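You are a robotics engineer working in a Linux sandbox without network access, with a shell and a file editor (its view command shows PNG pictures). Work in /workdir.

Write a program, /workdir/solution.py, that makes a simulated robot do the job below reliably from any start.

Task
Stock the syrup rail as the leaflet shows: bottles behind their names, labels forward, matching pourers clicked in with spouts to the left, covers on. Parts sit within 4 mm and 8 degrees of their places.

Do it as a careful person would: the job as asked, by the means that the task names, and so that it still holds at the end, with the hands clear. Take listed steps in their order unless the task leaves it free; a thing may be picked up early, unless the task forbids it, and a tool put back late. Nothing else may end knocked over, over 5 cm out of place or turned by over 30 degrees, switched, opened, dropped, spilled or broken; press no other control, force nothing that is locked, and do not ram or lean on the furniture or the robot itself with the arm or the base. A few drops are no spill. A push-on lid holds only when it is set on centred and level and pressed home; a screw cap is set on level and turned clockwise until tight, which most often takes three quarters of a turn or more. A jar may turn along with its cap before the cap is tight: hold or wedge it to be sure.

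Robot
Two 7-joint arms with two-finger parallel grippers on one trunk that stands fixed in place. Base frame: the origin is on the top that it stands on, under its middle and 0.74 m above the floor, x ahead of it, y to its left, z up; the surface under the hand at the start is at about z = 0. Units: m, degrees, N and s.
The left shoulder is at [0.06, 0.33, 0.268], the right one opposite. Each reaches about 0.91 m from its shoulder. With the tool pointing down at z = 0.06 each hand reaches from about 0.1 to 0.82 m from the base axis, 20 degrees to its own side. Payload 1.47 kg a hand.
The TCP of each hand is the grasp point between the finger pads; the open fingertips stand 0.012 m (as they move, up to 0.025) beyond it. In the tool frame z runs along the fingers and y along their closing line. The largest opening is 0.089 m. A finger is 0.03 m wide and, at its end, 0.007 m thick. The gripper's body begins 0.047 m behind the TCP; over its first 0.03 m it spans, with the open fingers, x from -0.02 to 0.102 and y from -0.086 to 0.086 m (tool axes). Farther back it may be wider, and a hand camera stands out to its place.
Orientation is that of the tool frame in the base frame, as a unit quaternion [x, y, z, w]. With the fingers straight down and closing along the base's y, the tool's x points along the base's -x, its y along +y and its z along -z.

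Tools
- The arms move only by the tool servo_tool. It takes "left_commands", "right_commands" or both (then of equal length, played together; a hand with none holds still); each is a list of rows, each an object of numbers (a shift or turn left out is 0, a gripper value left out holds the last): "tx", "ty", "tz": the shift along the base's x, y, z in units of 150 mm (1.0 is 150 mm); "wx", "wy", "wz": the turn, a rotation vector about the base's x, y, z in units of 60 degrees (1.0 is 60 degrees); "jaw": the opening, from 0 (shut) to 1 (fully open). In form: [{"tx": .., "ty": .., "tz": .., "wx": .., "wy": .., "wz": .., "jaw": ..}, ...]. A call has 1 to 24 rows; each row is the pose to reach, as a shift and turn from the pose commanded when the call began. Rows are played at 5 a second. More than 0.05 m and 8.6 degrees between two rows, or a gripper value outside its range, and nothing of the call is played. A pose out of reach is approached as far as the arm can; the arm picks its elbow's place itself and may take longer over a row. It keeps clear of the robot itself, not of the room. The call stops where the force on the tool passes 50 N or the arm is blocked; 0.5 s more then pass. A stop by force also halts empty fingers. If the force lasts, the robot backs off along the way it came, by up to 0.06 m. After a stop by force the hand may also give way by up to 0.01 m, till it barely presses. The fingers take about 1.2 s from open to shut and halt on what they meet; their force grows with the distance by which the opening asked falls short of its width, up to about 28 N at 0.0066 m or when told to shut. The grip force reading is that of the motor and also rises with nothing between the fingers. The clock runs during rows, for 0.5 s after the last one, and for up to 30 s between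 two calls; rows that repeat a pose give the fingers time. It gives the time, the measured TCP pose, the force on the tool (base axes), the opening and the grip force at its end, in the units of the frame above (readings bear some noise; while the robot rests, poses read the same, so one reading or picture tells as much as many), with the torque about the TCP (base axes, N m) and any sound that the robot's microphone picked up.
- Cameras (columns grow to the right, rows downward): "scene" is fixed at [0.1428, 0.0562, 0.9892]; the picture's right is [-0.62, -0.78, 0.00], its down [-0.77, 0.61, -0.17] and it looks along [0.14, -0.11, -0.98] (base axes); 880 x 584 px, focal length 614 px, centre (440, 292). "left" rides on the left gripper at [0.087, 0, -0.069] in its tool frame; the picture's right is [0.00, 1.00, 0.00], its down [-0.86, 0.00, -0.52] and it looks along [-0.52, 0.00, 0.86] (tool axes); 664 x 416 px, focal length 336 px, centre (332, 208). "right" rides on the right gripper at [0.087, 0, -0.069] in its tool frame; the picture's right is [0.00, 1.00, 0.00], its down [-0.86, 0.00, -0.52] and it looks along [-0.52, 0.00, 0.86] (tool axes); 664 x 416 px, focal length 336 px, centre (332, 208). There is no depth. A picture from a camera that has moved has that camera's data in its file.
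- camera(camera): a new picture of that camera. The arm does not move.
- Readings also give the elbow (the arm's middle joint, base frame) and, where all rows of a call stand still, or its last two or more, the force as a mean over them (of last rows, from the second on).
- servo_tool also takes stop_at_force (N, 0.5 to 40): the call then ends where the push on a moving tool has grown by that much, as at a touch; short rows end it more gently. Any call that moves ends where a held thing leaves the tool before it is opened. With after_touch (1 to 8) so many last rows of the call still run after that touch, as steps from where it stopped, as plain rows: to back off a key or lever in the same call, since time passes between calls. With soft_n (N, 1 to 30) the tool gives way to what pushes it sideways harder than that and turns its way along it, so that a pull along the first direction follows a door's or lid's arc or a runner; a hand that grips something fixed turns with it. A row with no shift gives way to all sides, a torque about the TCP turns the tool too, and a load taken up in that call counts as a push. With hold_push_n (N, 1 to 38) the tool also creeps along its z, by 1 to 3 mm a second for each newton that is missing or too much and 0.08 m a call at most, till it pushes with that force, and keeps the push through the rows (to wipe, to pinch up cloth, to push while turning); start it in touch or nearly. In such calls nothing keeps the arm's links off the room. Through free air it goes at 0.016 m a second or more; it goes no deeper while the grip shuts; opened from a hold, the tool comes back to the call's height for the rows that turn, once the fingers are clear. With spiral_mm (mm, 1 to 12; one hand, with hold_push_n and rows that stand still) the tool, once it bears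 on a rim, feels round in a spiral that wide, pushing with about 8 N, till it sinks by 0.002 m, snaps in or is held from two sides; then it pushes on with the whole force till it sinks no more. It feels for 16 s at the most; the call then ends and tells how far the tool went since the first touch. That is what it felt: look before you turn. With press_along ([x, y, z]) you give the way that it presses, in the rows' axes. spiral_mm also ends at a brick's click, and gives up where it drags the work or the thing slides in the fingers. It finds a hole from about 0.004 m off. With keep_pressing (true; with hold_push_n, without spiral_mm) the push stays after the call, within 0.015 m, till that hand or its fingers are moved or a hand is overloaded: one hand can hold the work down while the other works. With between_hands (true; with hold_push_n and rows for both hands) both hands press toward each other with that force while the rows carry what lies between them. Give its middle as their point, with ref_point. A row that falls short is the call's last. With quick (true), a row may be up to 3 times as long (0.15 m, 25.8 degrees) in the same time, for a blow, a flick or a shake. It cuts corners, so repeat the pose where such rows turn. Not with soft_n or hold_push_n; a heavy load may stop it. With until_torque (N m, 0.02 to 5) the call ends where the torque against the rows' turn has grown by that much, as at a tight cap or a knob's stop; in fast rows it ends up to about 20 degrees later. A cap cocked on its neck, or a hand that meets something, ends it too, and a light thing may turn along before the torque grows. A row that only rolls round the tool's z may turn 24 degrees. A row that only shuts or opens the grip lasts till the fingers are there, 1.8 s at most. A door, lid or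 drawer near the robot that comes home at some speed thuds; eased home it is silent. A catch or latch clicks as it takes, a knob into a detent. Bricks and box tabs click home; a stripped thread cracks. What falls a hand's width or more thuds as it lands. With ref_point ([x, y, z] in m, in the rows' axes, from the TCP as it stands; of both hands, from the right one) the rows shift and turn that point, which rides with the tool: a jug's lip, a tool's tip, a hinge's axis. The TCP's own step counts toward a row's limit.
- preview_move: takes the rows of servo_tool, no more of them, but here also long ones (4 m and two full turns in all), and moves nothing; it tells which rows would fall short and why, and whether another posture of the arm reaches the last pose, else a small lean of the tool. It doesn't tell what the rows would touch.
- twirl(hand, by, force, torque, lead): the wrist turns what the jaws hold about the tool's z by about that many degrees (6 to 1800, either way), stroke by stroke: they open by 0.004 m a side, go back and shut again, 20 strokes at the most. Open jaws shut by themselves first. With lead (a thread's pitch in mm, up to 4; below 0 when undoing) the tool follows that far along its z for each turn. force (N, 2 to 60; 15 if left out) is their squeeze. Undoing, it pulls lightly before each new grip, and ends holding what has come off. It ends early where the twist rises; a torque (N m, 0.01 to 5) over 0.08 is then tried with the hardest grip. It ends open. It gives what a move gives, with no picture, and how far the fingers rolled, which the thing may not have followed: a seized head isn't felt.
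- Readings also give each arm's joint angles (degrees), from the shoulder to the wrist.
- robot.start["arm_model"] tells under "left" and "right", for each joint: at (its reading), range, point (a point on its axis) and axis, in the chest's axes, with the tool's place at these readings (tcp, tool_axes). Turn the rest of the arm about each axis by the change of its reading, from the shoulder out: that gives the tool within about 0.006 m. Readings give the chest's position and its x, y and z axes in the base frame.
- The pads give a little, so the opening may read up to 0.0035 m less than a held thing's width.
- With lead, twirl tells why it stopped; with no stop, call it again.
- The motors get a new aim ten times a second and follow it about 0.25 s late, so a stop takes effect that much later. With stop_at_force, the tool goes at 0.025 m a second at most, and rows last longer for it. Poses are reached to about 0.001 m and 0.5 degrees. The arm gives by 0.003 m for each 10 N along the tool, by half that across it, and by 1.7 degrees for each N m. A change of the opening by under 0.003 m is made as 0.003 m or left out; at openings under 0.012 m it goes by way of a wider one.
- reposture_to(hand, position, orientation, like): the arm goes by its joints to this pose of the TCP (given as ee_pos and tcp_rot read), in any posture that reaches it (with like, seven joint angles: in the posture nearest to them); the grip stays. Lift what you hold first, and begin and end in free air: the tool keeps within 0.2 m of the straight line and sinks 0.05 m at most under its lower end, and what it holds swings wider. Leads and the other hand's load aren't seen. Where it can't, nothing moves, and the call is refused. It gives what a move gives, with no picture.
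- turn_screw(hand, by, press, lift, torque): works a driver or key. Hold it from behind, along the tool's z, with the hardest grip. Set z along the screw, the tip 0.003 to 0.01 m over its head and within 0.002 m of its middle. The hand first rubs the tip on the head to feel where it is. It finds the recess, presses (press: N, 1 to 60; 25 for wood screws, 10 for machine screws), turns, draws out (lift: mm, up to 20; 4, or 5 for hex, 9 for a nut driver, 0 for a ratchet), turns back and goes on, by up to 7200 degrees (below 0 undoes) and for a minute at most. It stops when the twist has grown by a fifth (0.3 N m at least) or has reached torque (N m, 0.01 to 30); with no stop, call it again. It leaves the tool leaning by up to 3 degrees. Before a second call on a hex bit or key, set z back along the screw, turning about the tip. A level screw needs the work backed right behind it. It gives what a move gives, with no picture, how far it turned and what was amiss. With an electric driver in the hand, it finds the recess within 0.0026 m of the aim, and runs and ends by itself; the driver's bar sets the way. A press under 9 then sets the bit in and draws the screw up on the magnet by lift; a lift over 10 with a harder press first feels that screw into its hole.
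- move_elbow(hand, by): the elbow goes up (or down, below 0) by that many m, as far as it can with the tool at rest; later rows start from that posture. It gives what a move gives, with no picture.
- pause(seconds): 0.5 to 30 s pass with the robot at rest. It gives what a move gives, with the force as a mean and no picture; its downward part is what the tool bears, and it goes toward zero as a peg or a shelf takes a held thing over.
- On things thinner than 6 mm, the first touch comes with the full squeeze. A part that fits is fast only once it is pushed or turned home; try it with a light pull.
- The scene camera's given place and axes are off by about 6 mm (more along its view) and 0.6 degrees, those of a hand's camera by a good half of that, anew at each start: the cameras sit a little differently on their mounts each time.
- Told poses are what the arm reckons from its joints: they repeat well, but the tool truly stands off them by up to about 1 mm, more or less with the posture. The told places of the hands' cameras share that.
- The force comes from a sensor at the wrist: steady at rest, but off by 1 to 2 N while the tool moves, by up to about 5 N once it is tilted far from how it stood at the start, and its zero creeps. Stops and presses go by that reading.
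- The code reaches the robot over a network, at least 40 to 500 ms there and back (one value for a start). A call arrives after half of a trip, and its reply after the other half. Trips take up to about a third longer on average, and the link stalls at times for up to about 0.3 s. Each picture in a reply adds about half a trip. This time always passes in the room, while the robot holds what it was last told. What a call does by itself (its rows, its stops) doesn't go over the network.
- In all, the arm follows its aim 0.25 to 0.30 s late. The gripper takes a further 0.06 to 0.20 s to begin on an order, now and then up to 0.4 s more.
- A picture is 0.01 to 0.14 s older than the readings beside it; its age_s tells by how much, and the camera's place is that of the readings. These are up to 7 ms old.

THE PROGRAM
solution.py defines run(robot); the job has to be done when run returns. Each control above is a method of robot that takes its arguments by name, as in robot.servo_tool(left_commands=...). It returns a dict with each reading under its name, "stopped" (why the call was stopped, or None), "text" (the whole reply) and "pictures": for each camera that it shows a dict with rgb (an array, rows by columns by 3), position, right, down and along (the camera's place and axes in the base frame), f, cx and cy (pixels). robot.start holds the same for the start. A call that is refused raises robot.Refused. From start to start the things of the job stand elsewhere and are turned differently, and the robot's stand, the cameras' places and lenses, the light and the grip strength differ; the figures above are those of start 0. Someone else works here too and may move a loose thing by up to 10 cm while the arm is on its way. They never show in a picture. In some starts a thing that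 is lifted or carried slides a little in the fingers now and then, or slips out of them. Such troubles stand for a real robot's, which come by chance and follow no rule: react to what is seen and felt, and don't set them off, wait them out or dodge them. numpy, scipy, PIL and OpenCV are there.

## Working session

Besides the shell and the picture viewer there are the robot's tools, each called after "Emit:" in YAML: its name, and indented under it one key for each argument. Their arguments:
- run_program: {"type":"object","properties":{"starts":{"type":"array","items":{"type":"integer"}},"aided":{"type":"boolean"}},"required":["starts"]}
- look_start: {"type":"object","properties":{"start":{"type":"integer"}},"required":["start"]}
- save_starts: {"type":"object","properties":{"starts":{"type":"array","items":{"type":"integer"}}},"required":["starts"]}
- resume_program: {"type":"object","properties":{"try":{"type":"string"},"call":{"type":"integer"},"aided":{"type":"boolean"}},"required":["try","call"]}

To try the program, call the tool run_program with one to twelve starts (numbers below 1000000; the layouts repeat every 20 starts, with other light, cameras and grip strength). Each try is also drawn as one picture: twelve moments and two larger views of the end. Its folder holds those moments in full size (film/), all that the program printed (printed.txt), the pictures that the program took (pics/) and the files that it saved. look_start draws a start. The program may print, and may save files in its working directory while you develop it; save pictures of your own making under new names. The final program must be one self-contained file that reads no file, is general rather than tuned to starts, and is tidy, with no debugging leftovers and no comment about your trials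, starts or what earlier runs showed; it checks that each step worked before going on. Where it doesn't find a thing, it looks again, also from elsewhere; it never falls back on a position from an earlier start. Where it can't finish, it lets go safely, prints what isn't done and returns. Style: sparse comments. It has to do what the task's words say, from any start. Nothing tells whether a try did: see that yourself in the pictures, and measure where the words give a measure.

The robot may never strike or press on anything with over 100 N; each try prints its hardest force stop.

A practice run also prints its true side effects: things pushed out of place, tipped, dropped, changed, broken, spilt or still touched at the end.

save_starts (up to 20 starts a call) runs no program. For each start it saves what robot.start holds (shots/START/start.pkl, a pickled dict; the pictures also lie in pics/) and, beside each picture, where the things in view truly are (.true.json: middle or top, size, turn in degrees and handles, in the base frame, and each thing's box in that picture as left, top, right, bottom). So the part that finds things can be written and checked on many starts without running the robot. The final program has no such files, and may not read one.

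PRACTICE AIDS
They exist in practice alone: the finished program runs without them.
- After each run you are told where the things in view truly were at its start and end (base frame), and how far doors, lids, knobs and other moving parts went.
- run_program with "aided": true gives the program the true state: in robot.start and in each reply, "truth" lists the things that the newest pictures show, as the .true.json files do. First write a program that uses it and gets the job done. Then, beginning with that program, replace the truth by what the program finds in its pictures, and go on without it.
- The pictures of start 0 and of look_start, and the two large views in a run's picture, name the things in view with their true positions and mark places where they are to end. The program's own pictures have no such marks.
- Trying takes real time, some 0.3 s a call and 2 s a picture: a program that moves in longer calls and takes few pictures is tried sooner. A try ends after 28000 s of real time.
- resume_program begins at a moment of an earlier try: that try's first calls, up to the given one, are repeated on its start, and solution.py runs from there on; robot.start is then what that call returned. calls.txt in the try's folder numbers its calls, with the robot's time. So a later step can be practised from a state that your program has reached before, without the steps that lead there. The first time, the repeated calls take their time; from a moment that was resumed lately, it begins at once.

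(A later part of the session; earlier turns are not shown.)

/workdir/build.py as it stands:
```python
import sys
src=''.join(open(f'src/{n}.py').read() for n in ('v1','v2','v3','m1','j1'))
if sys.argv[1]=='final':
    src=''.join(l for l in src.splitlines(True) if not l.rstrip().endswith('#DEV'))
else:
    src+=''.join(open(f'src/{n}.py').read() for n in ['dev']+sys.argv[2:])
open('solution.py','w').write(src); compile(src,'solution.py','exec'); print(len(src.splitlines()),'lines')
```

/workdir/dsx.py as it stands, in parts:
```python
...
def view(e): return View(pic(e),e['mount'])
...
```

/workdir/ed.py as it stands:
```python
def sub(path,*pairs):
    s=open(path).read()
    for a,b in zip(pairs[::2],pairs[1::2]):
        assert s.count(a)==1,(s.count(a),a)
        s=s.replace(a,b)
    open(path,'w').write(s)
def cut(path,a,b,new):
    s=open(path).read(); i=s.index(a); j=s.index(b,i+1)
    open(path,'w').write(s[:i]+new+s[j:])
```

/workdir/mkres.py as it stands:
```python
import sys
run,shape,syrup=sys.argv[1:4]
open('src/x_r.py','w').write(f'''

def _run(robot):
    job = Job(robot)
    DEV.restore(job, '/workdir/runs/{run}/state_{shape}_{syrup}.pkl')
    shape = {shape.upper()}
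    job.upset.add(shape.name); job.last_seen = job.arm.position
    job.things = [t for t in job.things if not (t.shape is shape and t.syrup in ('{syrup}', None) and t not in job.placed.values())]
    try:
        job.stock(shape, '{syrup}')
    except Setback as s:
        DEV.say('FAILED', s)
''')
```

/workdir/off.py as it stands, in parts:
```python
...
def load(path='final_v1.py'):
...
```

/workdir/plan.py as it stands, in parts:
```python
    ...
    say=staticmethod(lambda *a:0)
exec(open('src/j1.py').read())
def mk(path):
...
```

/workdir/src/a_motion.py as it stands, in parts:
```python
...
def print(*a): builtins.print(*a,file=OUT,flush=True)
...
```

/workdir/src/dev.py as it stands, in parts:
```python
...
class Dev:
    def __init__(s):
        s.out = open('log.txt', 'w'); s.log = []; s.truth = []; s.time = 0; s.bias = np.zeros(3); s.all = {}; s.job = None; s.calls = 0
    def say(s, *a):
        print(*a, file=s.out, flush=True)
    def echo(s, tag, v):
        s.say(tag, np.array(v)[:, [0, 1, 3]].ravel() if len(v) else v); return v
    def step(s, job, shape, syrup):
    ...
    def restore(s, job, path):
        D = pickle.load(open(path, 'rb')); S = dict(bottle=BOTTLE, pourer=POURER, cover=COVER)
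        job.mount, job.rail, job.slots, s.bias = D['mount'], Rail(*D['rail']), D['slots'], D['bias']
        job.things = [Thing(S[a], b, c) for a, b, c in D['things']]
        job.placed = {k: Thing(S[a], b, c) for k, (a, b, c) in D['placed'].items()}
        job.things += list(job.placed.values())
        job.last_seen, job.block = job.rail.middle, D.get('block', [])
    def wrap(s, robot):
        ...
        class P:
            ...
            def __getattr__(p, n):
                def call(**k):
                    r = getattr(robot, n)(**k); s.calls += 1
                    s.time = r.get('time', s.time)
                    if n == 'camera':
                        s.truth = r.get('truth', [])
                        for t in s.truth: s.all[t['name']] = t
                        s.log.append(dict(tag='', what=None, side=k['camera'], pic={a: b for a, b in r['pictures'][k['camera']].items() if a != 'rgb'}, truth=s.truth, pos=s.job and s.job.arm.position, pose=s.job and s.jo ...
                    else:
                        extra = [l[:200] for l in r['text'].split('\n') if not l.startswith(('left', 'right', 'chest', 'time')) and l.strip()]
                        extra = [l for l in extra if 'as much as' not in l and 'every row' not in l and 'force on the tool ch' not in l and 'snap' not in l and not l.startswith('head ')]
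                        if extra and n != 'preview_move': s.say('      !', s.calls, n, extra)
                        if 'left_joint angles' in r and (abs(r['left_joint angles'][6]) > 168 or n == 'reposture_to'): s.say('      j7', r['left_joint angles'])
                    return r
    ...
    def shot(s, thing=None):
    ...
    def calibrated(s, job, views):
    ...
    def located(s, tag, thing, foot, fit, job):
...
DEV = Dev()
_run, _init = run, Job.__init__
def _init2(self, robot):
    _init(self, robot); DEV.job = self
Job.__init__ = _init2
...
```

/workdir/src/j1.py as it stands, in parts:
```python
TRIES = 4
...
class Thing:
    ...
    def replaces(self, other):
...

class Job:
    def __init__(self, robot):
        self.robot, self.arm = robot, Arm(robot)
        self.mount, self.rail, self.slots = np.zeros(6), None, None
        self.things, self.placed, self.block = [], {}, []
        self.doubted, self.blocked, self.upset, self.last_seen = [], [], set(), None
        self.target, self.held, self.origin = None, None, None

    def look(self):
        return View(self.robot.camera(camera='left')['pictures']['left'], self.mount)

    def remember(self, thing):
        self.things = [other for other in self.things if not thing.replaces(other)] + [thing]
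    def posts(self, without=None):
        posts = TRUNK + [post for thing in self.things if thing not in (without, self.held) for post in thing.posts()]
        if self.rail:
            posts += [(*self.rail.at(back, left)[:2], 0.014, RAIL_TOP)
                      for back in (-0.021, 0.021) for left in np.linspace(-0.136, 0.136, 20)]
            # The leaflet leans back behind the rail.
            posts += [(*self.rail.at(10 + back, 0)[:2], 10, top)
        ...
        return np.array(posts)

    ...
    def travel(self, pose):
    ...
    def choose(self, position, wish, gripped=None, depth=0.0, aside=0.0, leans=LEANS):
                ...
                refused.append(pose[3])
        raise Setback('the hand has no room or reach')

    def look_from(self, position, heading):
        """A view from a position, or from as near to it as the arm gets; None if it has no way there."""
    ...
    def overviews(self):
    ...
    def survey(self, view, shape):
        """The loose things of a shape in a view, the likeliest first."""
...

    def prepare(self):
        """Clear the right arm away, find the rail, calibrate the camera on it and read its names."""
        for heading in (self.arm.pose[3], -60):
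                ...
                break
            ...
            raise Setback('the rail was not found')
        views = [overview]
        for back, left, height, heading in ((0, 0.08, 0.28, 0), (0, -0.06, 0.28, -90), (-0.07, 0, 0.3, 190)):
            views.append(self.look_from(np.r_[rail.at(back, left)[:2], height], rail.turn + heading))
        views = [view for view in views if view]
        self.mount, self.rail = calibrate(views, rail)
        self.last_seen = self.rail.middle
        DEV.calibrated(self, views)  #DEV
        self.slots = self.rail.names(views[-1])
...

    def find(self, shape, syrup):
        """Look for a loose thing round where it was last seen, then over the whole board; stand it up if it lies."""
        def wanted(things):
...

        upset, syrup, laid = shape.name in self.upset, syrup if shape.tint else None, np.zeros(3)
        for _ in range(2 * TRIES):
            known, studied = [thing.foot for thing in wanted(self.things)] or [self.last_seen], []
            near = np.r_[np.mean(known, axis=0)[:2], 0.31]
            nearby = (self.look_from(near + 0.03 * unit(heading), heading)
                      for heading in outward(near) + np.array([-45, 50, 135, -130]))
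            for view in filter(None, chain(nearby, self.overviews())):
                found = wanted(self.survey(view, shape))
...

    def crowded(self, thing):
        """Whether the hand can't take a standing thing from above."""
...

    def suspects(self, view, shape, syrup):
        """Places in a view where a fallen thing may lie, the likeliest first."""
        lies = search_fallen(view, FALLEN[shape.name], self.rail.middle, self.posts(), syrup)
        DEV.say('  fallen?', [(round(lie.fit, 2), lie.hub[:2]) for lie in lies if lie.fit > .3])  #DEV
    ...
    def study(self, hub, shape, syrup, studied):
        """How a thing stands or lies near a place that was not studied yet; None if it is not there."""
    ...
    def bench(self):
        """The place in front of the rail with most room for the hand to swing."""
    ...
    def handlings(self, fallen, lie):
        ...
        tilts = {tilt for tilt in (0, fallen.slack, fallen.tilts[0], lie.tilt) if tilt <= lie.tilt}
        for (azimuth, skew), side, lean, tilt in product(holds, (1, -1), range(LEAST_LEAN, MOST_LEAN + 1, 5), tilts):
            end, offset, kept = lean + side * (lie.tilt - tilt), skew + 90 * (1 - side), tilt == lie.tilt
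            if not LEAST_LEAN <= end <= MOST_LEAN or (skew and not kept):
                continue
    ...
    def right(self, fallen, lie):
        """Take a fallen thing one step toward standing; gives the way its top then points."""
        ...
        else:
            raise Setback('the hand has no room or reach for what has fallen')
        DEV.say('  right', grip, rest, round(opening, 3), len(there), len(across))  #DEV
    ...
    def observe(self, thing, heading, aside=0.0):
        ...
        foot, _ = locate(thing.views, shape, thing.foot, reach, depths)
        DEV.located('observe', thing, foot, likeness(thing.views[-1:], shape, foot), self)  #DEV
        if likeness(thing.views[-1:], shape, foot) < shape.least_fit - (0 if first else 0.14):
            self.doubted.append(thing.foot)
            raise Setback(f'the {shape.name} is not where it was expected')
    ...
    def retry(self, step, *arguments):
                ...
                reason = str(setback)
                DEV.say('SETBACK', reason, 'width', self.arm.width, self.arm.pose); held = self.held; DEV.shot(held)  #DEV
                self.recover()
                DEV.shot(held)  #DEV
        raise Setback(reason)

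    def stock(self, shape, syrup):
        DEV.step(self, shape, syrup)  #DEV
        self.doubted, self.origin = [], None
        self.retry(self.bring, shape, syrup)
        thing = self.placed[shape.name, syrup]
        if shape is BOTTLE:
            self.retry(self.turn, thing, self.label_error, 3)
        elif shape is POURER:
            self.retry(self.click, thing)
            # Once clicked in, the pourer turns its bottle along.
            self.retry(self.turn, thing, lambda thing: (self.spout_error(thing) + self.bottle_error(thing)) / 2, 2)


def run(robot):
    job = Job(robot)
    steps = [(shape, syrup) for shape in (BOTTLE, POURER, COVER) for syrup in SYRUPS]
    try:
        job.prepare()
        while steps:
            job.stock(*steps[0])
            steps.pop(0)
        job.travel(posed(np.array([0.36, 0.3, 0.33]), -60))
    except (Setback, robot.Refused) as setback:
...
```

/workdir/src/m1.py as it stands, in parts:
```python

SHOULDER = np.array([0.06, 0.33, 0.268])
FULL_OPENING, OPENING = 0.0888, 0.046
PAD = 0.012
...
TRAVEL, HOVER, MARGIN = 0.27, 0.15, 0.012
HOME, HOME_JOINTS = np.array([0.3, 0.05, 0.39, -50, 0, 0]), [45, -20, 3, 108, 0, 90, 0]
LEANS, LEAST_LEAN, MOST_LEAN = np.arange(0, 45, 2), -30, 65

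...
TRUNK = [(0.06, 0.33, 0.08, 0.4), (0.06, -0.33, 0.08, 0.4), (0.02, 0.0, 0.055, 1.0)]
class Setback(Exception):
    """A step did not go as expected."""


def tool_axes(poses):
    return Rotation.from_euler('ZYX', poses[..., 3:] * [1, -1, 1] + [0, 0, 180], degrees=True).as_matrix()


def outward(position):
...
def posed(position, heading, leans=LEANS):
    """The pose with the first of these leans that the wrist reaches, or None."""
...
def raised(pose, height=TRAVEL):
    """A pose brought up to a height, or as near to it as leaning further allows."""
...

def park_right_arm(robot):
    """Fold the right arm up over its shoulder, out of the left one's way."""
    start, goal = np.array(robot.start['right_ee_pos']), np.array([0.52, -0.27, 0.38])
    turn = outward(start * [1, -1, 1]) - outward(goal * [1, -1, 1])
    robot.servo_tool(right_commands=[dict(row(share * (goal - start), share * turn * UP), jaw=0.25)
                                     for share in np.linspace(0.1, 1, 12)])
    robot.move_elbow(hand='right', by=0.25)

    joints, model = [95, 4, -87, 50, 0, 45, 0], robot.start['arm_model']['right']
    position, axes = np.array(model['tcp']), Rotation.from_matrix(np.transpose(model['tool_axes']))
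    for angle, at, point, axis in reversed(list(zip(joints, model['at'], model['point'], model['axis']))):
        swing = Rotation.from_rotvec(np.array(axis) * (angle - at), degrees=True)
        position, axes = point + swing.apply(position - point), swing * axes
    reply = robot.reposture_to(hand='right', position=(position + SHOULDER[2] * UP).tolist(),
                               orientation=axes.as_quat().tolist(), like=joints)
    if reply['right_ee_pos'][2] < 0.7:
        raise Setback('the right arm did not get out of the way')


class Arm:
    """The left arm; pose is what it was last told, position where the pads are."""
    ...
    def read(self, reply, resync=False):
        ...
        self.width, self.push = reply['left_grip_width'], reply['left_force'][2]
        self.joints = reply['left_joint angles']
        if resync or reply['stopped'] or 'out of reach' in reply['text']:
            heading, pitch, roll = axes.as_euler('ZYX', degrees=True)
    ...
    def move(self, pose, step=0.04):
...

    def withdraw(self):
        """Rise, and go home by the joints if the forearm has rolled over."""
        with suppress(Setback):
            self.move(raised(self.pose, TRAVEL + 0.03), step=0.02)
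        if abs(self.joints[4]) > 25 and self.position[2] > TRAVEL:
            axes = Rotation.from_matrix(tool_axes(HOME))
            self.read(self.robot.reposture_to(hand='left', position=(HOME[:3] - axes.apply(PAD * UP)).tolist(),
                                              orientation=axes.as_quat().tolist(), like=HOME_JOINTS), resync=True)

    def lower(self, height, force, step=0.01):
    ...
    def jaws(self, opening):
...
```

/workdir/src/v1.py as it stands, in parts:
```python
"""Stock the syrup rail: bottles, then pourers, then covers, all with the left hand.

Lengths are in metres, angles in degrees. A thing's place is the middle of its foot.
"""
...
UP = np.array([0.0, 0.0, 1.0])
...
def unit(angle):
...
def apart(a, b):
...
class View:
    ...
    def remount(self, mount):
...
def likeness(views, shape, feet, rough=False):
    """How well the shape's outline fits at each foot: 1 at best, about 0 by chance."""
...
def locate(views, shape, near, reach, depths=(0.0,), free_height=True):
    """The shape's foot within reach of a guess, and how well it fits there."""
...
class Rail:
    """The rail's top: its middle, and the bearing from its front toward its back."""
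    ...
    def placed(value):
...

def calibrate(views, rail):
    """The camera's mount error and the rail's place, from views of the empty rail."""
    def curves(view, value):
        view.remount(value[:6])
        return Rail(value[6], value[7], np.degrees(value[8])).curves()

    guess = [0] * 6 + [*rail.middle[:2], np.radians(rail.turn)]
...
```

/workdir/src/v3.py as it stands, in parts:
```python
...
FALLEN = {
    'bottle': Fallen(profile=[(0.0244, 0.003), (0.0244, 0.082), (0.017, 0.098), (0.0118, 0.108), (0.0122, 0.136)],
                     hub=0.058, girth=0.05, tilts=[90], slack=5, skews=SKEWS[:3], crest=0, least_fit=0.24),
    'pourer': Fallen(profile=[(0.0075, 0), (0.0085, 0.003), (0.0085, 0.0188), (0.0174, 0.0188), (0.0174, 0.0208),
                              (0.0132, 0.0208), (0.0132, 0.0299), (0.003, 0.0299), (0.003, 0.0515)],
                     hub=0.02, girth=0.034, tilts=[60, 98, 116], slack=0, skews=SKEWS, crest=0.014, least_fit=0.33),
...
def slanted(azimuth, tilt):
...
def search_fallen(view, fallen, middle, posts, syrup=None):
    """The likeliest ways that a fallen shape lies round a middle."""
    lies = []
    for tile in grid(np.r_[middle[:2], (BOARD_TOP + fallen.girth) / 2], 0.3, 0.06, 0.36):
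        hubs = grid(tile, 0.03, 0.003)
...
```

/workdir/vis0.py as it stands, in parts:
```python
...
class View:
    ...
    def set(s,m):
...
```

```bash
cd /workdir && cat > e.py <<'E'
from ed import *
sub('src/v1.py',
'''"""Stock the syrup rail: bottles, then pourers, then covers, all with the left hand.

Lengths''','''"""Stock the syrup rail: bottles, then pourers, then covers.

The left hand does the job; the right one only fetches what has strayed out of its reach.
Lengths''',
'''def calibrate(views, rail):
    """The camera's mount error and the rail's place, from views of the empty rail."""
    def curves(view, value):
        view.remount(value[:6])
        return Rail(value[6], value[7], np.degrees(value[8])).curves()
''','''def calibrate(views, rail, slots=range(4)):
    """The camera's mount error and the rail's place, from views of the rail and its empty slots."""
    def curves(view, value):
        view.remount(value[:6])
        return Rail(value[6], value[7], np.degrees(value[8])).curves(slots)
''')
sub('src/m1.py',
'''SHOULDER = np.array([0.06, 0.33, 0.268])
''','''SHOULDER, MIRROR = np.array([0.06, 0.33, 0.268]), np.array([1, -1, 1])
''',
'''LEANS, LEAST_LEAN''','''ASIDE = np.array([0.36, 0.3, 0.33, -60, 0, 0])
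LEANS, LEAST_LEAN''',
'''    """A step did not go as expected."""
''','''    """A step did not go as expected."""


class Astray(Setback):
    """A thing is out of the hand's sight or reach."""
''',
'''        self.joints = reply['left_joint angles']
''','''        self.joints, self.elbow = reply['left_joint angles'], reply['left_elbow']
''',
'''    def withdraw(self):
        """Rise, and go home by the joints if the forearm has rolled over."""
        with suppress(Setback):
            self.move(raised(self.pose, TRAVEL + 0.03), step=0.02)
        if abs(self.joints[4]) > 25 and self.position[2] > TRAVEL:
            axes = Rotation.from_matrix(tool_axes(HOME))
            self.read(self.robot.reposture_to(hand='left', position=(HOME[:3] - axes.apply(PAD * UP)).tolist(),
                                              orientation=axes.as_quat().tolist(), like=HOME_JOINTS), resync=True)
''','''    def swing(self, position, axes, joints):
        """Go by the joints to a pose of the TCP."""
        self.read(self.robot.reposture_to(hand='left', position=position.tolist(),
                                          orientation=axes.as_quat().tolist(), like=joints), resync=True)

    def go_home(self):
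        self.swing(HOME[:3] + PAD * UP, Rotation.from_matrix(tool_axes(HOME)), HOME_JOINTS)

    def withdraw(self):
        """Rise, and go home if the forearm has rolled over."""
        with suppress(Setback):
            self.move(raised(self.pose, TRAVEL + 0.03), step=0.02)
        if abs(self.joints[4]) > 25 and self.position[2] > TRAVEL:
            self.go_home()

    def raise_elbow(self):
        self.read(self.robot.move_elbow(hand='left', by=0.25))
''')
cut('src/m1.py','def park_right_arm','class Arm:','''class Mirror:
    """The robot as in a mirror, where its right arm passes for the left one."""
    SIGNS = {'ee_pos': MIRROR, 'elbow': MIRROR, 'force': MIRROR, 'tcp_rot': [-1, 1, -1, 1],
             'grip_width': 1, 'joint angles': 1}

    def __init__(self, robot):
        self.robot, self.Refused = robot, robot.Refused
        self.start = self.pause(seconds=0.5)

    def readings(self, reply):
        return reply | {f'left_{key}': np.multiply(reply[f'right_{key}'], sign) for key, sign in self.SIGNS.items()}

    @staticmethod
    def rows(rows):
        return [{key: -value if key in ('ty', 'wx', 'wz') else value for key, value in step.items()} for step in rows]

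    def pause(self, seconds):
        return self.readings(self.robot.pause(seconds=seconds))

    def servo_tool(self, left_commands, **options):
        return self.readings(self.robot.servo_tool(right_commands=self.rows(left_commands), **options))

    def preview_move(self, left_commands):
        return self.robot.preview_move(right_commands=self.rows(left_commands))

    def move_elbow(self, by, **_):
        return self.readings(self.robot.move_elbow(hand='right', by=by))

    def reposture_to(self, position, orientation, like, **_):
        orientation = np.multiply(orientation, self.SIGNS['tcp_rot']).tolist()
        return self.readings(self.robot.reposture_to(hand='right', position=(MIRROR * position).tolist(),
                                                     orientation=orientation, like=like))

    def camera(self, **_):
        seen = self.robot.camera(camera='right')['pictures']['right']
        picture = {key: MIRROR * seen[key] for key in ('position', 'down', 'along')}
        picture.update(right=-MIRROR * seen['right'], rgb=seen['rgb'][:, ::-1], cx=seen['rgb'].shape[1] - seen['cx'])
        return {'pictures': {'left': seen | picture}}


''')
open('src/m1.py','a').write('''

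def park_right_arm(robot):
    """Fold the right arm up over its shoulder, out of the left one's way."""
    arm, goal = Arm(Mirror(robot)), np.array([0.52, 0.27, 0.368])
    arm.move(np.r_[goal, arm.pose[3] + outward(goal) - outward(arm.pose), 0, 0], step=0.02)
    arm.jaws(OPENING / 2)
    arm.raise_elbow()

    joints, model = [95, 4, -87, 50, 0, 45, 0], robot.start['arm_model']['left']
    position, axes = np.array(model['tcp']), Rotation.from_matrix(np.transpose(model['tool_axes']))
    for angle, at, point, axis in reversed(list(zip(joints, model['at'], model['point'], model['axis']))):
        swing = Rotation.from_rotvec(np.array(axis) * (angle - at), degrees=True)
        position, axes = point + swing.apply(position - point), swing * axes
    arm.swing(position + SHOULDER[2] * UP, axes, joints)
    if arm.position[2] < 0.7:
        raise Setback('the right arm did not get out of the way')
''')
E
python3 e.py && python3 - <<'E'
import pickle,glob,numpy as np
from scipy.spatial.transform import Rotation
np.set_printoptions(suppress=True,precision=4,linewidth=200)
for f in sorted(glob.glob('shots/*/start.pkl'))[:3]:
    s=pickle.load(open(f,'rb'))
    for h in ('left','right'):
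        joints, model = [95, 4, -87, 50, 0, 45, 0], s['arm_model'][h]
        position, axes = np.array(model['tcp']), Rotation.from_matrix(np.transpose(model['tool_axes']))
        for angle, at, point, axis in reversed(list(zip(joints, model['at'], model['point'], model['axis']))):
            swing = Rotation.from_rotvec(np.array(axis) * (angle - at), degrees=True)
            position, axes = point + swing.apply(position - point), swing * axes
        print(h,position,axes.as_quat())
print(s['arm_model']['left']['range'],s['arm_model']['right']['range']); print(type(s), s.keys())
E
```

```text
left [0.5687 0.2146 0.6234] [-0.7346  0.0749 -0.674  -0.0213]
right [ 0.5687 -0.2143  0.6233] [ 0.7346  0.075   0.674  -0.0214]
left [0.5688 0.2146 0.6234] [-0.7346  0.0749 -0.674  -0.0213]
right [ 0.5687 -0.2144  0.6233] [-0.7346 -0.075  -0.674   0.0213]
left [0.5688 0.2144 0.6233] [-0.7346  0.075  -0.674  -0.0214]
right [ 0.5688 -0.2143  0.6232] [-0.7347 -0.075  -0.6739  0.0213]
[[-175.0, 175.0], [-116.0, 118.0], [-175.0, 175.0], [-3.0, 181.0], [-175.0, 175.0], [-95.0, 178.0], [-175.0, 175.0]] [[-175.0, 175.0], [-116.0, 118.0], [-175.0, 175.0], [-3.0, 181.0], [-175.0, 175.0], [-95.0, 178.0], [-175.0, 175.0]]
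<class 'dict'> dict_keys(['stopped', 'text', 'time', 'left_ee_pos', 'left_tcp_rot', 'left_force', 'left_wrist_torque', 'left_grip_width', 'left_grasp_force', 'left_joint angles', 'left_elbow', 'right_ee_pos', 'right_tcp_rot', 'right_force', 'right_wrist_torque', 'right_grip_width', 'right_grasp_force', 'right_joint angles', 'right_elbow', 'chest position', 'chest axes', 'pictures', 'arm_model'])
```

```bash
cd /workdir && cat > e.py <<'E'
from ed import *
sub('src/m1.py',"arm.move(np.r_[goal, arm.pose[3] + outward(goal) - outward(arm.pose), 0, 0], step=0.02)",
"arm.move(np.r_[goal, outward(goal) + 0.8 * (arm.pose[3] - outward(arm.pose)), 0, 0], step=0.02)")
sub('src/j1.py',
'''class Job:
    def __init__(self, robot):
''','''class Job:
    handling_leans = range(LEAST_LEAN, MOST_LEAN + 1, 5)

    def __init__(self, robot):
''',
"self.things, self.placed, self.block = [], {}, []","self.things, self.placed, self.block, self.walls = [], {}, [], []",
"""        posts = TRUNK + [post for thing in self.things if thing not in (without, self.held) for post in thing.posts()]
""","""        posts = TRUNK + self.walls
        posts += [post for thing in self.things if thing not in (without, self.held) for post in thing.posts()]
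""",
"raise Setback('the hand has no room or reach')","raise Astray('the hand has no room or reach')",
"raise Setback('the hand has no room or reach for what has fallen')","raise Astray('the hand has no room or reach for what has fallen')",
'''    def prepare(self):
''','''    def rail_views(self, rail):
        places = ((0, 0.08, 0.28, 0), (0, -0.06, 0.28, -90), (-0.07, 0, 0.3, 190))
        views = (self.look_from(np.r_[rail.at(back, left)[:2], height], rail.turn + heading)
                 for back, left, height, heading in places)
        return [view for view in views if view]

    def prepare(self):
''',
'''        views = [overview]
        for back, left, height, heading in ((0, 0.08, 0.28, 0), (0, -0.06, 0.28, -90), (-0.07, 0, 0.3, 190)):
            views.append(self.look_from(np.r_[rail.at(back, left)[:2], height], rail.turn + heading))
        views = [view for view in views if view]
        self.mount, self.rail = calibrate(views, rail)
        self.last_seen = self.rail.middle
''','''        views = [overview] + self.rail_views(rail)
        self.mount, self.rail = calibrate(views, rail)
        self.last_seen, self.walls = self.rail.middle, [(*self.rail.at(0, -10.45)[:2], 10, 1)]
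''',
"lies = search_fallen(view, FALLEN[shape.name], self.rail.middle, self.posts(), syrup)",
"lies = search_fallen(view, FALLEN[shape.name], self.rail.middle, np.vstack([self.posts(), *self.block]), syrup)",
"product(holds, (1, -1), range(LEAST_LEAN, MOST_LEAN + 1, 5), tilts)","product(holds, (1, -1), self.handling_leans, tilts)",
"if not LEAST_LEAN <= end <= MOST_LEAN or","if not self.handling_leans[0] <= end <= self.handling_leans[-1] or",
'''        DEV.located('observe', thing, foot, likeness(thing.views[-1:], shape, foot), self)  #DEV
        if likeness(thing.views[-1:], shape, foot) < shape.least_fit - (0 if first else 0.14):
''','''        fit = locate(thing.views[-1:], shape, foot, 0.0014, free_height=False)[1]
        DEV.located('observe', thing, foot, fit, self)  #DEV
        if fit < shape.least_fit - (0 if first else 0.14):
''',
'''        for _ in range(2 * TRIES):
            try:
                return step(*arguments)
            except (Setback, self.robot.Refused) as setback:
                reason = str(setback)
''','''        misses = 0
        for _ in range(2 * TRIES):
            try:
                return step(*arguments)
            except (Setback, self.robot.Refused) as setback:
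                reason, misses = str(setback), misses + isinstance(setback, Astray)
''',
'''                DEV.shot(held)  #DEV
        raise Setback(reason)
''','''                DEV.shot(held)  #DEV
                if misses == 2:
                    raise
        raise Setback(reason)

    def fetch(self, shape, syrup):
        """Have the right hand take a stray thing to the bench."""
        self.travel(ASIDE)
        helper = Helper(self)
        helper.arm.go_home()
        with suppress(Setback):
            helper.retry(helper.prepare)
            helper.retry(helper.bring, shape, syrup)
            self.last_seen, self.doubted = MIRROR * helper.last_seen, []
        self.things = [thing for thing in self.things if not self.wanted(thing, shape, syrup)]
        self.upset.add(shape.name)
        DEV.mirror(None)  #DEV
        park_right_arm(self.robot)

    def supply(self, shape, syrup):
        self.doubted, self.origin = [], None
        for _ in range(2):
            with suppress(Astray):
                return self.retry(self.bring, shape, syrup)
            self.fetch(shape, syrup)
        return self.retry(self.bring, shape, syrup)
''',
'''        self.doubted, self.origin = [], None
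        self.retry(self.bring, shape, syrup)
        thing =''','''        self.supply(shape, syrup)
        thing =''',
'''def run(robot):
''','''class Helper(Job):
    """The job in a mirror, for the right hand; it moves things as they stand or lie."""
    handling_leans = range(-20, 21, 5)

    def __init__(self, job):
        super().__init__(Mirror(job.robot))
        self.rail = Rail(*(MIRROR * job.rail.middle)[:2], -job.rail.turn)
        self.placed = {key: Thing(thing.shape, thing.syrup, MIRROR * thing.foot) for key, thing in job.placed.items()}
        self.things = [*self.placed.values()] + [Thing(thing.shape, thing.syrup, MIRROR * thing.foot)
                                                 for thing in job.things if thing not in job.placed.values()]
        self.block, self.walls = ([(x, -y, radius, top) for x, y, radius, top in posts]
                                  for posts in (job.block, job.walls + [(*ASIDE[:2], 0.14, 1)]))
        self.last_seen, self.upset = self.rail.at(-0.03, 0.24), set(FALLEN)
        self.empty = [3 - slot for syrup, slot in job.slots.items() if (BOTTLE.name, syrup) not in job.placed]
        DEV.mirror(self)  #DEV

    def prepare(self):
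        self.arm.jaws(OPENING)
        views = [*islice(self.overviews(), 1)] + self.rail_views(self.rail)
        self.mount, self.rail = calibrate(views, self.rail, self.empty)
        DEV.calibrated(self, views)  #DEV

    def crowded(self, thing):
        return thing.shape is not BOTTLE

    def bring(self, shape, syrup):
        found = self.seek(shape, syrup)
        if isinstance(found, Lie):
            self.right(FALLEN[shape.name], found)


def run(robot):
''',
"job.travel(posed(np.array([0.36, 0.3, 0.33]), -60))","job.travel(ASIDE)")
cut('src/j1.py','    def find(self','    def crowded','''    def wanted(self, thing, shape, syrup):
        return thing.shape is shape and thing.syrup in (syrup, None) and thing not in self.placed.values()

    def seek(self, shape, syrup):
        """Look round where a loose thing was last seen, then over the whole board.

        Gives the thing if it stands free, and else its lie.
        """
        upset, syrup, studied = shape.name in self.upset, syrup if shape.tint else None, []
        known = [thing.foot for thing in self.things if self.wanted(thing, shape, syrup)] or [self.last_seen]
        near = np.r_[np.mean(known, axis=0)[:2], 0.31]
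        nearby = (self.look_from(near + 0.03 * unit(heading), heading)
                  for heading in outward(near) + np.array([-45, 50, 135, -130]))
        for view in filter(None, chain(nearby, self.overviews())):
            found = [thing for thing in self.survey(view, shape) if self.wanted(thing, shape, syrup)]
            if found and not (upset and (shape is COVER or self.crowded(found[0]))):
                return found[0]
            suspects = chain((thing.foot + 0.02 * UP for thing in found), self.suspects(view, shape, syrup))
            lie = upset and next(filter(None, (self.study(hub, shape, syrup, studied) for hub in suspects)), None)
            if lie:
                thing = Thing(shape, syrup, lie.hub - FALLEN[shape.name].hub * UP)
                self.things = [other for other in self.things
                               if not (self.wanted(other, shape, syrup) and thing.replaces(other))]
                if lie.tilt or self.crowded(thing):
                    return lie
                self.remember(thing)
                return thing
        self.last_seen, self.doubted = near, []
        self.things = [thing for thing in self.things if not self.wanted(thing, shape, syrup)]
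        self.upset.add(shape.name)
        raise Astray(f'the {shape.name} was not found')

    def find(self, shape, syrup):
        """A loose thing that stands free; one that has fallen is stood up."""
        laid = np.zeros(3)
        for _ in range(2 * TRIES):
            found = self.seek(shape, syrup)
            if isinstance(found, Thing):
                return found
            # The two ends of a lying cover look alike, but those of one that stood upside down are known.
            if slanted(found.azimuth, found.tilt) @ laid < -0.8:
                found = found._replace(azimuth=found.azimuth + 180)
            laid = self.right(FALLEN[shape.name], found) * (found.tilt == 180)
        raise Setback(f'the {shape.name} could not be stood up')

''')
sub('src/v3.py',"0.3, 0.06, 0.36):","0.3, 0.06, 0.42):")
sub('src/dev.py',
"s.job = None; s.calls = 0","s.job = None; s.calls = 0; s.helper = None",
"    def echo(s,","""    def mirror(s, helper):
        if helper: s.kept = s.bias, s.all; s.all = {}
        else: s.bias, s.all = s.kept
        s.helper = helper; s.say('== HELPER' if helper else '== LEFT AGAIN', s.time, 'call', s.calls)
    def echo(s,""",
"""                        for t in s.truth: s.all""","""                        if s.helper: s.truth = [dict(t, centre=list(MIRROR * t['centre'])) for t in s.truth]
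                        J = s.helper or s.job
                        for t in s.truth: s.all""",
"pos=s.job and s.job.arm.position, pose=s.job and s.job.arm.pose","pos=J and J.arm.position, pose=J and J.arm.pose",
"""                    return r
""","""                        for h, f in (('left', 1), ('right', MIRROR)):
                            if f'{h}_elbow' in r and r[f'{h}_ee_pos'][2] < .6:
                                w = f * (r[f'{h}_ee_pos'] - Rotation.from_quat(r[f'{h}_tcp_rot']).apply([0, 0, .247])); e = f * np.array(r[f'{h}_elbow']) - SHOULDER
                                side = e @ unit(outward(w) + 90)
                                if abs(side) > .09 and (h == 'left') != bool(s.helper): s.say('      elbow', h, s.calls, round(side, 2), 'wrist', round(apart(w, SHOULDER), 2), r[f'{h}_joint angles'])
                    return r
""",
"job.last_seen, job.block = job.rail.middle, D.get('block', [])","job.last_seen, job.block = job.rail.middle, D.get('block', []); job.walls = [(*job.rail.at(0, -10.45)[:2], 10, 1)]",
"_init(self, robot); DEV.job = self","_init(self, robot); DEV.job = self if type(self) is Job else DEV.job")
E
python3 e.py && python3 mkres.py 044_start318244 cover violet && python3 build.py dev x_r
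```

```text
1652 lines
```

Emit:
resume_program:
  try: "044_start318244"
  call: 652
  aided: true

```text
start 318244: the program ran to its end; ended at 1598 s after 484 calls; force stops 0; side effects: none; picture: runs/046_start318244/film.png
truly, at the start (base frame, m): small honey bottle middle [0.253, -0.147, 0.08], turned -50.0 degrees; dust cover middle [0.31, -0.365, 0.039], turned -90.0 degrees; small grenadine bottle middle [0.261, -0.23, 0.08], turned -115.0 degrees; dust cover middle [0.322, -0.301, 0.039], turned -90.0 degrees; small mint bottle middle [0.261, 0.02, 0.08], turned -75.0 degrees; dust cover middle [0.38, -0.365, 0.039], turned -90.0 degrees; small violet bottle middle [0.251, -0.063, 0.08], turned -140.0 degrees; dust cover middle [0.392, -0.301, 0.039], turned -90.0 degrees; yellow pourer middle [0.374, 0.13, 0.051], turned -20.0 degrees; red pourer middle [0.316, 0.13, 0.051], turned 110.0 degrees; green pourer middle [0.432, 0.13, 0.051], turned -150.0 degrees; purple pourer middle [0.258, 0.13, 0.051], turned 40.0 degrees; syrup leaflet middle [0.625, -0.105, 0.133], turned -90.0 degrees; syrup rail middle [0.4, -0.105, 0.037], turned -90.0 degrees; pourer block middle [0.345, 0.13, 0.023], turned -90.0 degrees; black prep board middle [0.355, -0.105, 0.006], turned -90.0 degrees
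truly, at the end (base frame, m): small honey bottle middle [0.4, -0.001, 0.088], turned -91.0 degrees; dust cover middle [0.4, -0.14, 0.186], turned -73.0 degrees; small grenadine bottle middle [0.4, -0.071, 0.088], turned -92.0 degrees; dust cover middle [0.4, -0.071, 0.186], turned -72.0 degrees; small mint bottle middle [0.401, -0.141, 0.088], turned -91.0 degrees; small violet bottle middle [0.401, -0.211, 0.088], turned -90.0 degrees; dust cover middle [0.401, -0.212, 0.186], turned -109.0 degrees; red pourer middle [0.4, -0.071, 0.173], turned -89.0 degrees; green pourer middle [0.401, -0.141, 0.173], turned -88.0 degrees; purple pourer middle [0.401, -0.211, 0.173], turned -86.0 degrees; syrup rail middle [0.4, -0.105, 0.037], turned -90.0 degrees; black prep board middle [0.355, -0.105, 0.006], turned -90.0 degrees; syrup leaflet middle [0.625, -0.105, 0.133], turned -90.0 degrees; pourer block middle [0.345, 0.13, 0.023], turned -90.0 degrees
```

```bash
cd /workdir && cut -c1-200 runs/046_start318244/log.txt | grep -v "survey \[\]" | awk '/HELPER/{f=1} f || /elbow|SETBACK|!/' | head -120; grep -c "lie #" runs/046_start318244/log.txt
```

```text
      elbow left 5 0.22 wrist 0.17 [53.3, -85.6, -47.5, 176.5, -47.3, 87.8, -60.6]
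      elbow left 8 0.15 wrist 0.17 [39.9, -74.7, -34.7, 178.3, -34.8, 76.1, 2.8]
      elbow left 11 0.11 wrist 0.33 [72.0, -27.3, -54.3, 152.2, -30.0, 48.5, -1.5]
      elbow left 27 0.3 wrist 0.17 [61.5, -91.9, -29.8, 147.5, -35.2, 119.6, 90.3]
      ! 28 servo_tool ['the left forearm leant on something, up to 82 N', 'stops so far: 1', 'stopped in row 4 (left hand): the arm was blocked (forearm on something outside); the commanded pose is no
      elbow left 28 0.3 wrist 0.17 [59.9, -96.8, -33.9, 154.6, -39.9, 118.8, 90.5]
SETBACK stopped in row 4 (left hand): the arm was blocked (forearm on something outside); the commanded pose is now the measured one width 0.0456 [ 0.223  0.398  0.228 46.757  1.253  1.455]
      ! 30 servo_tool ['the left forearm leant on something, up to 45 N', 'stops so far: 1']
      elbow left 30 0.3 wrist 0.17 [59.9, -96.8, -33.8, 154.6, -39.9, 118.9, 90.4]
      ! 31 servo_tool ['the left forearm leant on something, up to 45 N', 'stops so far: 1']
      elbow left 31 0.29 wrist 0.18 [62.8, -87.7, -27.5, 142.1, -32.7, 120.7, 90.3]
      ! 32 reposture_to ['stops so far: 1']
      ! 35 servo_tool ['stops so far: 1']
      ! 38 servo_tool ['stops so far: 1']
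      ! 41 servo_tool ['stops so far: 1']
      ! 44 servo_tool ['stops so far: 1']
      ! 47 servo_tool ['stops so far: 1']
      ! 50 servo_tool ['stops so far: 1']
      ! 53 servo_tool ['stops so far: 1']
      ! 56 servo_tool ['stops so far: 1']
      ! 59 servo_tool ['stops so far: 1']
      ! 62 servo_tool ['stops so far: 1']
      elbow left 62 0.16 wrist 0.27 [11.2, -47.1, -42.6, 159.9, -12.8, 85.2, -139.6]
      ! 65 servo_tool ['stops so far: 1']
      elbow left 65 0.16 wrist 0.27 [12.2, -51.2, -32.4, 142.7, -4.1, 105.9, -134.5]
      ! 66 servo_tool ['stops so far: 1']
      elbow left 66 -0.2 wrist 0.18 [-14.7, -72.1, 22.8, 151.0, 21.8, 99.1, -58.2]
      ! 67 servo_tool ['stops so far: 1']
      elbow left 67 -0.2 wrist 0.18 [-9.3, -78.1, 32.6, 168.9, 31.8, 87.6, -57.9]
      ! 70 servo_tool ['stops so far: 1']
      elbow left 70 -0.1 wrist 0.61 [-88.6, -51.9, 97.0, 59.2, 53.4, 103.8, 24.1]
      ! 73 servo_tool ['stops so far: 1']
      elbow left 73 -0.11 wrist 0.65 [-78.8, -64.3, 98.7, 59.7, 60.1, 66.2, 6.9]
      ! 74 servo_tool ['stops so far: 1']
      elbow left 74 -0.14 wrist 0.65 [-74.6, -75.2, 107.7, 72.3, 69.3, 48.5, 1.9]
      ! 77 servo_tool ['stops so far: 1']
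      elbow left 77 -0.11 wrist 0.65 [-78.8, -63.8, 99.4, 59.7, 59.4, 65.9, 7.0]
      ! 78 servo_tool ['stops so far: 1']
      elbow left 78 -0.13 wrist 0.35 [2.5, -35.0, 40.9, 133.0, 46.9, 94.2, -127.9]
      ! 79 servo_tool ['stops so far: 1']
      ! 82 servo_tool ['stops so far: 1']
      elbow left 82 -0.13 wrist 0.35 [2.5, -35.0, 40.9, 132.9, 46.9, 94.2, -127.7]
      ! 83 servo_tool ['stops so far: 1']
      elbow left 83 -0.24 wrist 0.42 [-28.2, -64.5, 62.2, 114.7, 54.6, 101.7, -5.9]
      ! 84 servo_tool ['stops so far: 1']
      elbow left 84 -0.24 wrist 0.42 [-22.1, -59.7, 75.6, 127.5, 57.5, 82.3, -4.2]
      ! 87 servo_tool ['stops so far: 1']
      elbow left 87 -0.25 wrist 0.4 [-18.5, -60.2, 81.5, 134.3, 62.6, 75.4, 4.7]
      ! 90 servo_tool ['stops so far: 1']
      elbow left 90 -0.21 wrist 0.4 [-16.0, -46.1, 83.5, 135.6, 52.8, 64.3, -64.2]
      ! 93 servo_tool ['stops so far: 1']
      elbow left 93 -0.21 wrist 0.48 [-44.2, -56.1, 78.5, 109.9, 54.3, 88.1, 17.2]
      ! 94 servo_tool ['stops so far: 1']
      elbow left 94 -0.15 wrist 0.57 [-76.5, -57.5, 79.9, 74.2, 60.1, 106.6, 100.8]
      ! 97 servo_tool ['stops so far: 1']
      elbow left 97 -0.16 wrist 0.6 [-58.9, -59.5, 97.6, 83.8, 51.8, 72.6, 26.9]
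      ! 98 servo_tool ['stops so far: 1']
      elbow left 98 -0.12 wrist 0.62 [-74.3, -53.6, 131.8, 82.4, 74.4, 48.5, -71.0]
      ! 101 servo_tool ['stops so far: 1']
      elbow left 101 -0.1 wrist 0.62 [-72.9, -44.6, 121.5, 72.0, 62.3, 64.6, -57.1]
      ! 102 servo_tool ['stops so far: 1']
      ! 103 servo_tool ['stops so far: 1']
      ! 109 servo_tool ['stops so far: 1']
      ! 110 servo_tool ['stops so far: 1']
      ! 113 servo_tool ['stops so far: 1']
      ! 116 servo_tool ['stops so far: 1']
      ! 119 servo_tool ['stops so far: 1']
      ! 122 servo_tool ['stops so far: 1']
      ! 123 servo_tool ['stops so far: 1']
      ! 126 servo_tool ['stops so far: 1']
      ! 129 servo_tool ['the left forearm leant on something, up to 49 N', 'stops so far: 2', 'stopped in row 14 (left hand): the arm was blocked; the commanded pose is now the measured one']
      elbow left 129 0.29 wrist 0.21 [-120.1, 91.3, 127.6, 162.6, -31.2, 93.9, -70.5]
SETBACK stopped in row 14 (left hand): the arm was blocked; the commanded pose is now the measured one width 0.0456 [   0.221    0.267    0.182 -119.562   23.872    0.395]
      ! 131 servo_tool ['the left forearm leant on something, up to 31 N', 'stops so far: 2']
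      elbow left 131 0.29 wrist 0.21 [-120.1, 91.2, 127.5, 162.6, -31.2, 93.9, -70.5]
      ! 132 servo_tool ['the left forearm leant on something, up to 25 N', 'stops so far: 2']
      elbow left 132 0.28 wrist 0.22 [-111.9, 81.7, 143.3, 145.1, -15.6, 100.7, -66.3]
      ! 135 servo_tool ['stops so far: 2']
      ! 138 servo_tool ['stops so far: 2']
      elbow left 138 -0.1 wrist 0.18 [-9.4, -68.8, 23.6, 178.9, 23.9, 70.1, -118.6]
      ! 141 servo_tool ['stops so far: 2']
      elbow left 141 -0.13 wrist 0.17 [-14.5, -71.8, 30.4, 178.6, 30.4, 72.8, -48.5]
      ! 144 servo_tool ['stops so far: 2']
      elbow left 144 -0.12 wrist 0.34 [-34.9, -28.6, 58.8, 151.0, 32.7, 49.2, -24.9]
      ! 147 servo_tool ['stops so far: 2']
      ! 150 servo_tool ['stops so far: 2']
      ! 153 servo_tool ['stops so far: 2']
      ! 156 servo_tool ['stops so far: 2']
      ! 157 servo_tool ['stops so far: 2']
      ! 158 servo_tool ['stops so far: 2']
      ! 161 servo_tool ['stops so far: 2']
      elbow left 161 -0.09 wrist 0.65 [-81.0, -55.9, 114.0, 61.3, 43.1, 58.9, 11.8]
      ! 162 servo_tool ['stops so far: 2']
      elbow left 162 -0.12 wrist 0.65 [-78.4, -66.2, 121.4, 74.0, 52.5, 39.6, 7.2]
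      ! 165 servo_tool ['stops so far: 2']
      elbow left 165 -0.1 wrist 0.64 [-80.4, -56.5, 112.6, 61.7, 44.7, 58.9, 11.2]
      ! 166 servo_tool ['stops so far: 2']
      elbow left 166 -0.13 wrist 0.21 [33.3, -60.9, 22.5, 156.7, 48.5, 71.1, -71.4]
      ! 167 servo_tool ['stops so far: 2']
      ! 170 servo_tool ['stops so far: 2']
      elbow left 170 -0.1 wrist 0.21 [38.5, -59.0, 19.4, 157.0, 45.1, 67.8, -68.6]
      ! 171 servo_tool ['stops so far: 2']
      elbow left 171 -0.16 wrist 0.42 [-10.0, -35.6, 65.2, 117.8, 32.3, 80.1, 12.5]
      ! 172 servo_tool ['stops so far: 2']
      elbow left 172 -0.16 wrist 0.42 [-14.7, -34.3, 78.3, 129.5, 37.7, 63.8, 10.5]
      ! 175 servo_tool ['stops so far: 2']
      elbow left 175 -0.17 wrist 0.41 [-14.6, -37.0, 84.6, 136.2, 45.1, 57.3, 16.5]
      ! 178 servo_tool ['stops so far: 2']
      elbow left 178 -0.09 wrist 0.41 [-9.0, -18.5, 81.9, 138.4, 25.7, 47.1, -44.6]
      ! 181 servo_tool ['stops so far: 2']
      elbow left 181 -0.16 wrist 0.48 [-40.1, -36.2, 86.7, 112.1, 37.6, 73.8, 28.1]
      ! 182 servo_tool ['stops so far: 2']
      elbow left 182 -0.13 wrist 0.57 [-76.2, -48.3, 91.4, 74.0, 48.6, 99.8, 105.7]
      ! 185 servo_tool ['stops so far: 2']
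      elbow left 185 -0.14 wrist 0.6 [-60.9, -53.2, 105.8, 83.2, 42.9, 67.9, 31.3]
      ! 186 servo_tool ['stops so far: 2']
      elbow left 186 -0.09 wrist 0.63 [-81.0, -51.3, 142.9, 79.4, 65.3, 43.4, -67.4]
      ! 189 servo_tool ['stops so far: 2']
      elbow left 189 -0.09 wrist 0.66 [-89.1, -61.9, 128.9, 62.9, 58.9, 45.9, -25.5]
      ! 192 servo_tool ['stops so far: 2']
32
```

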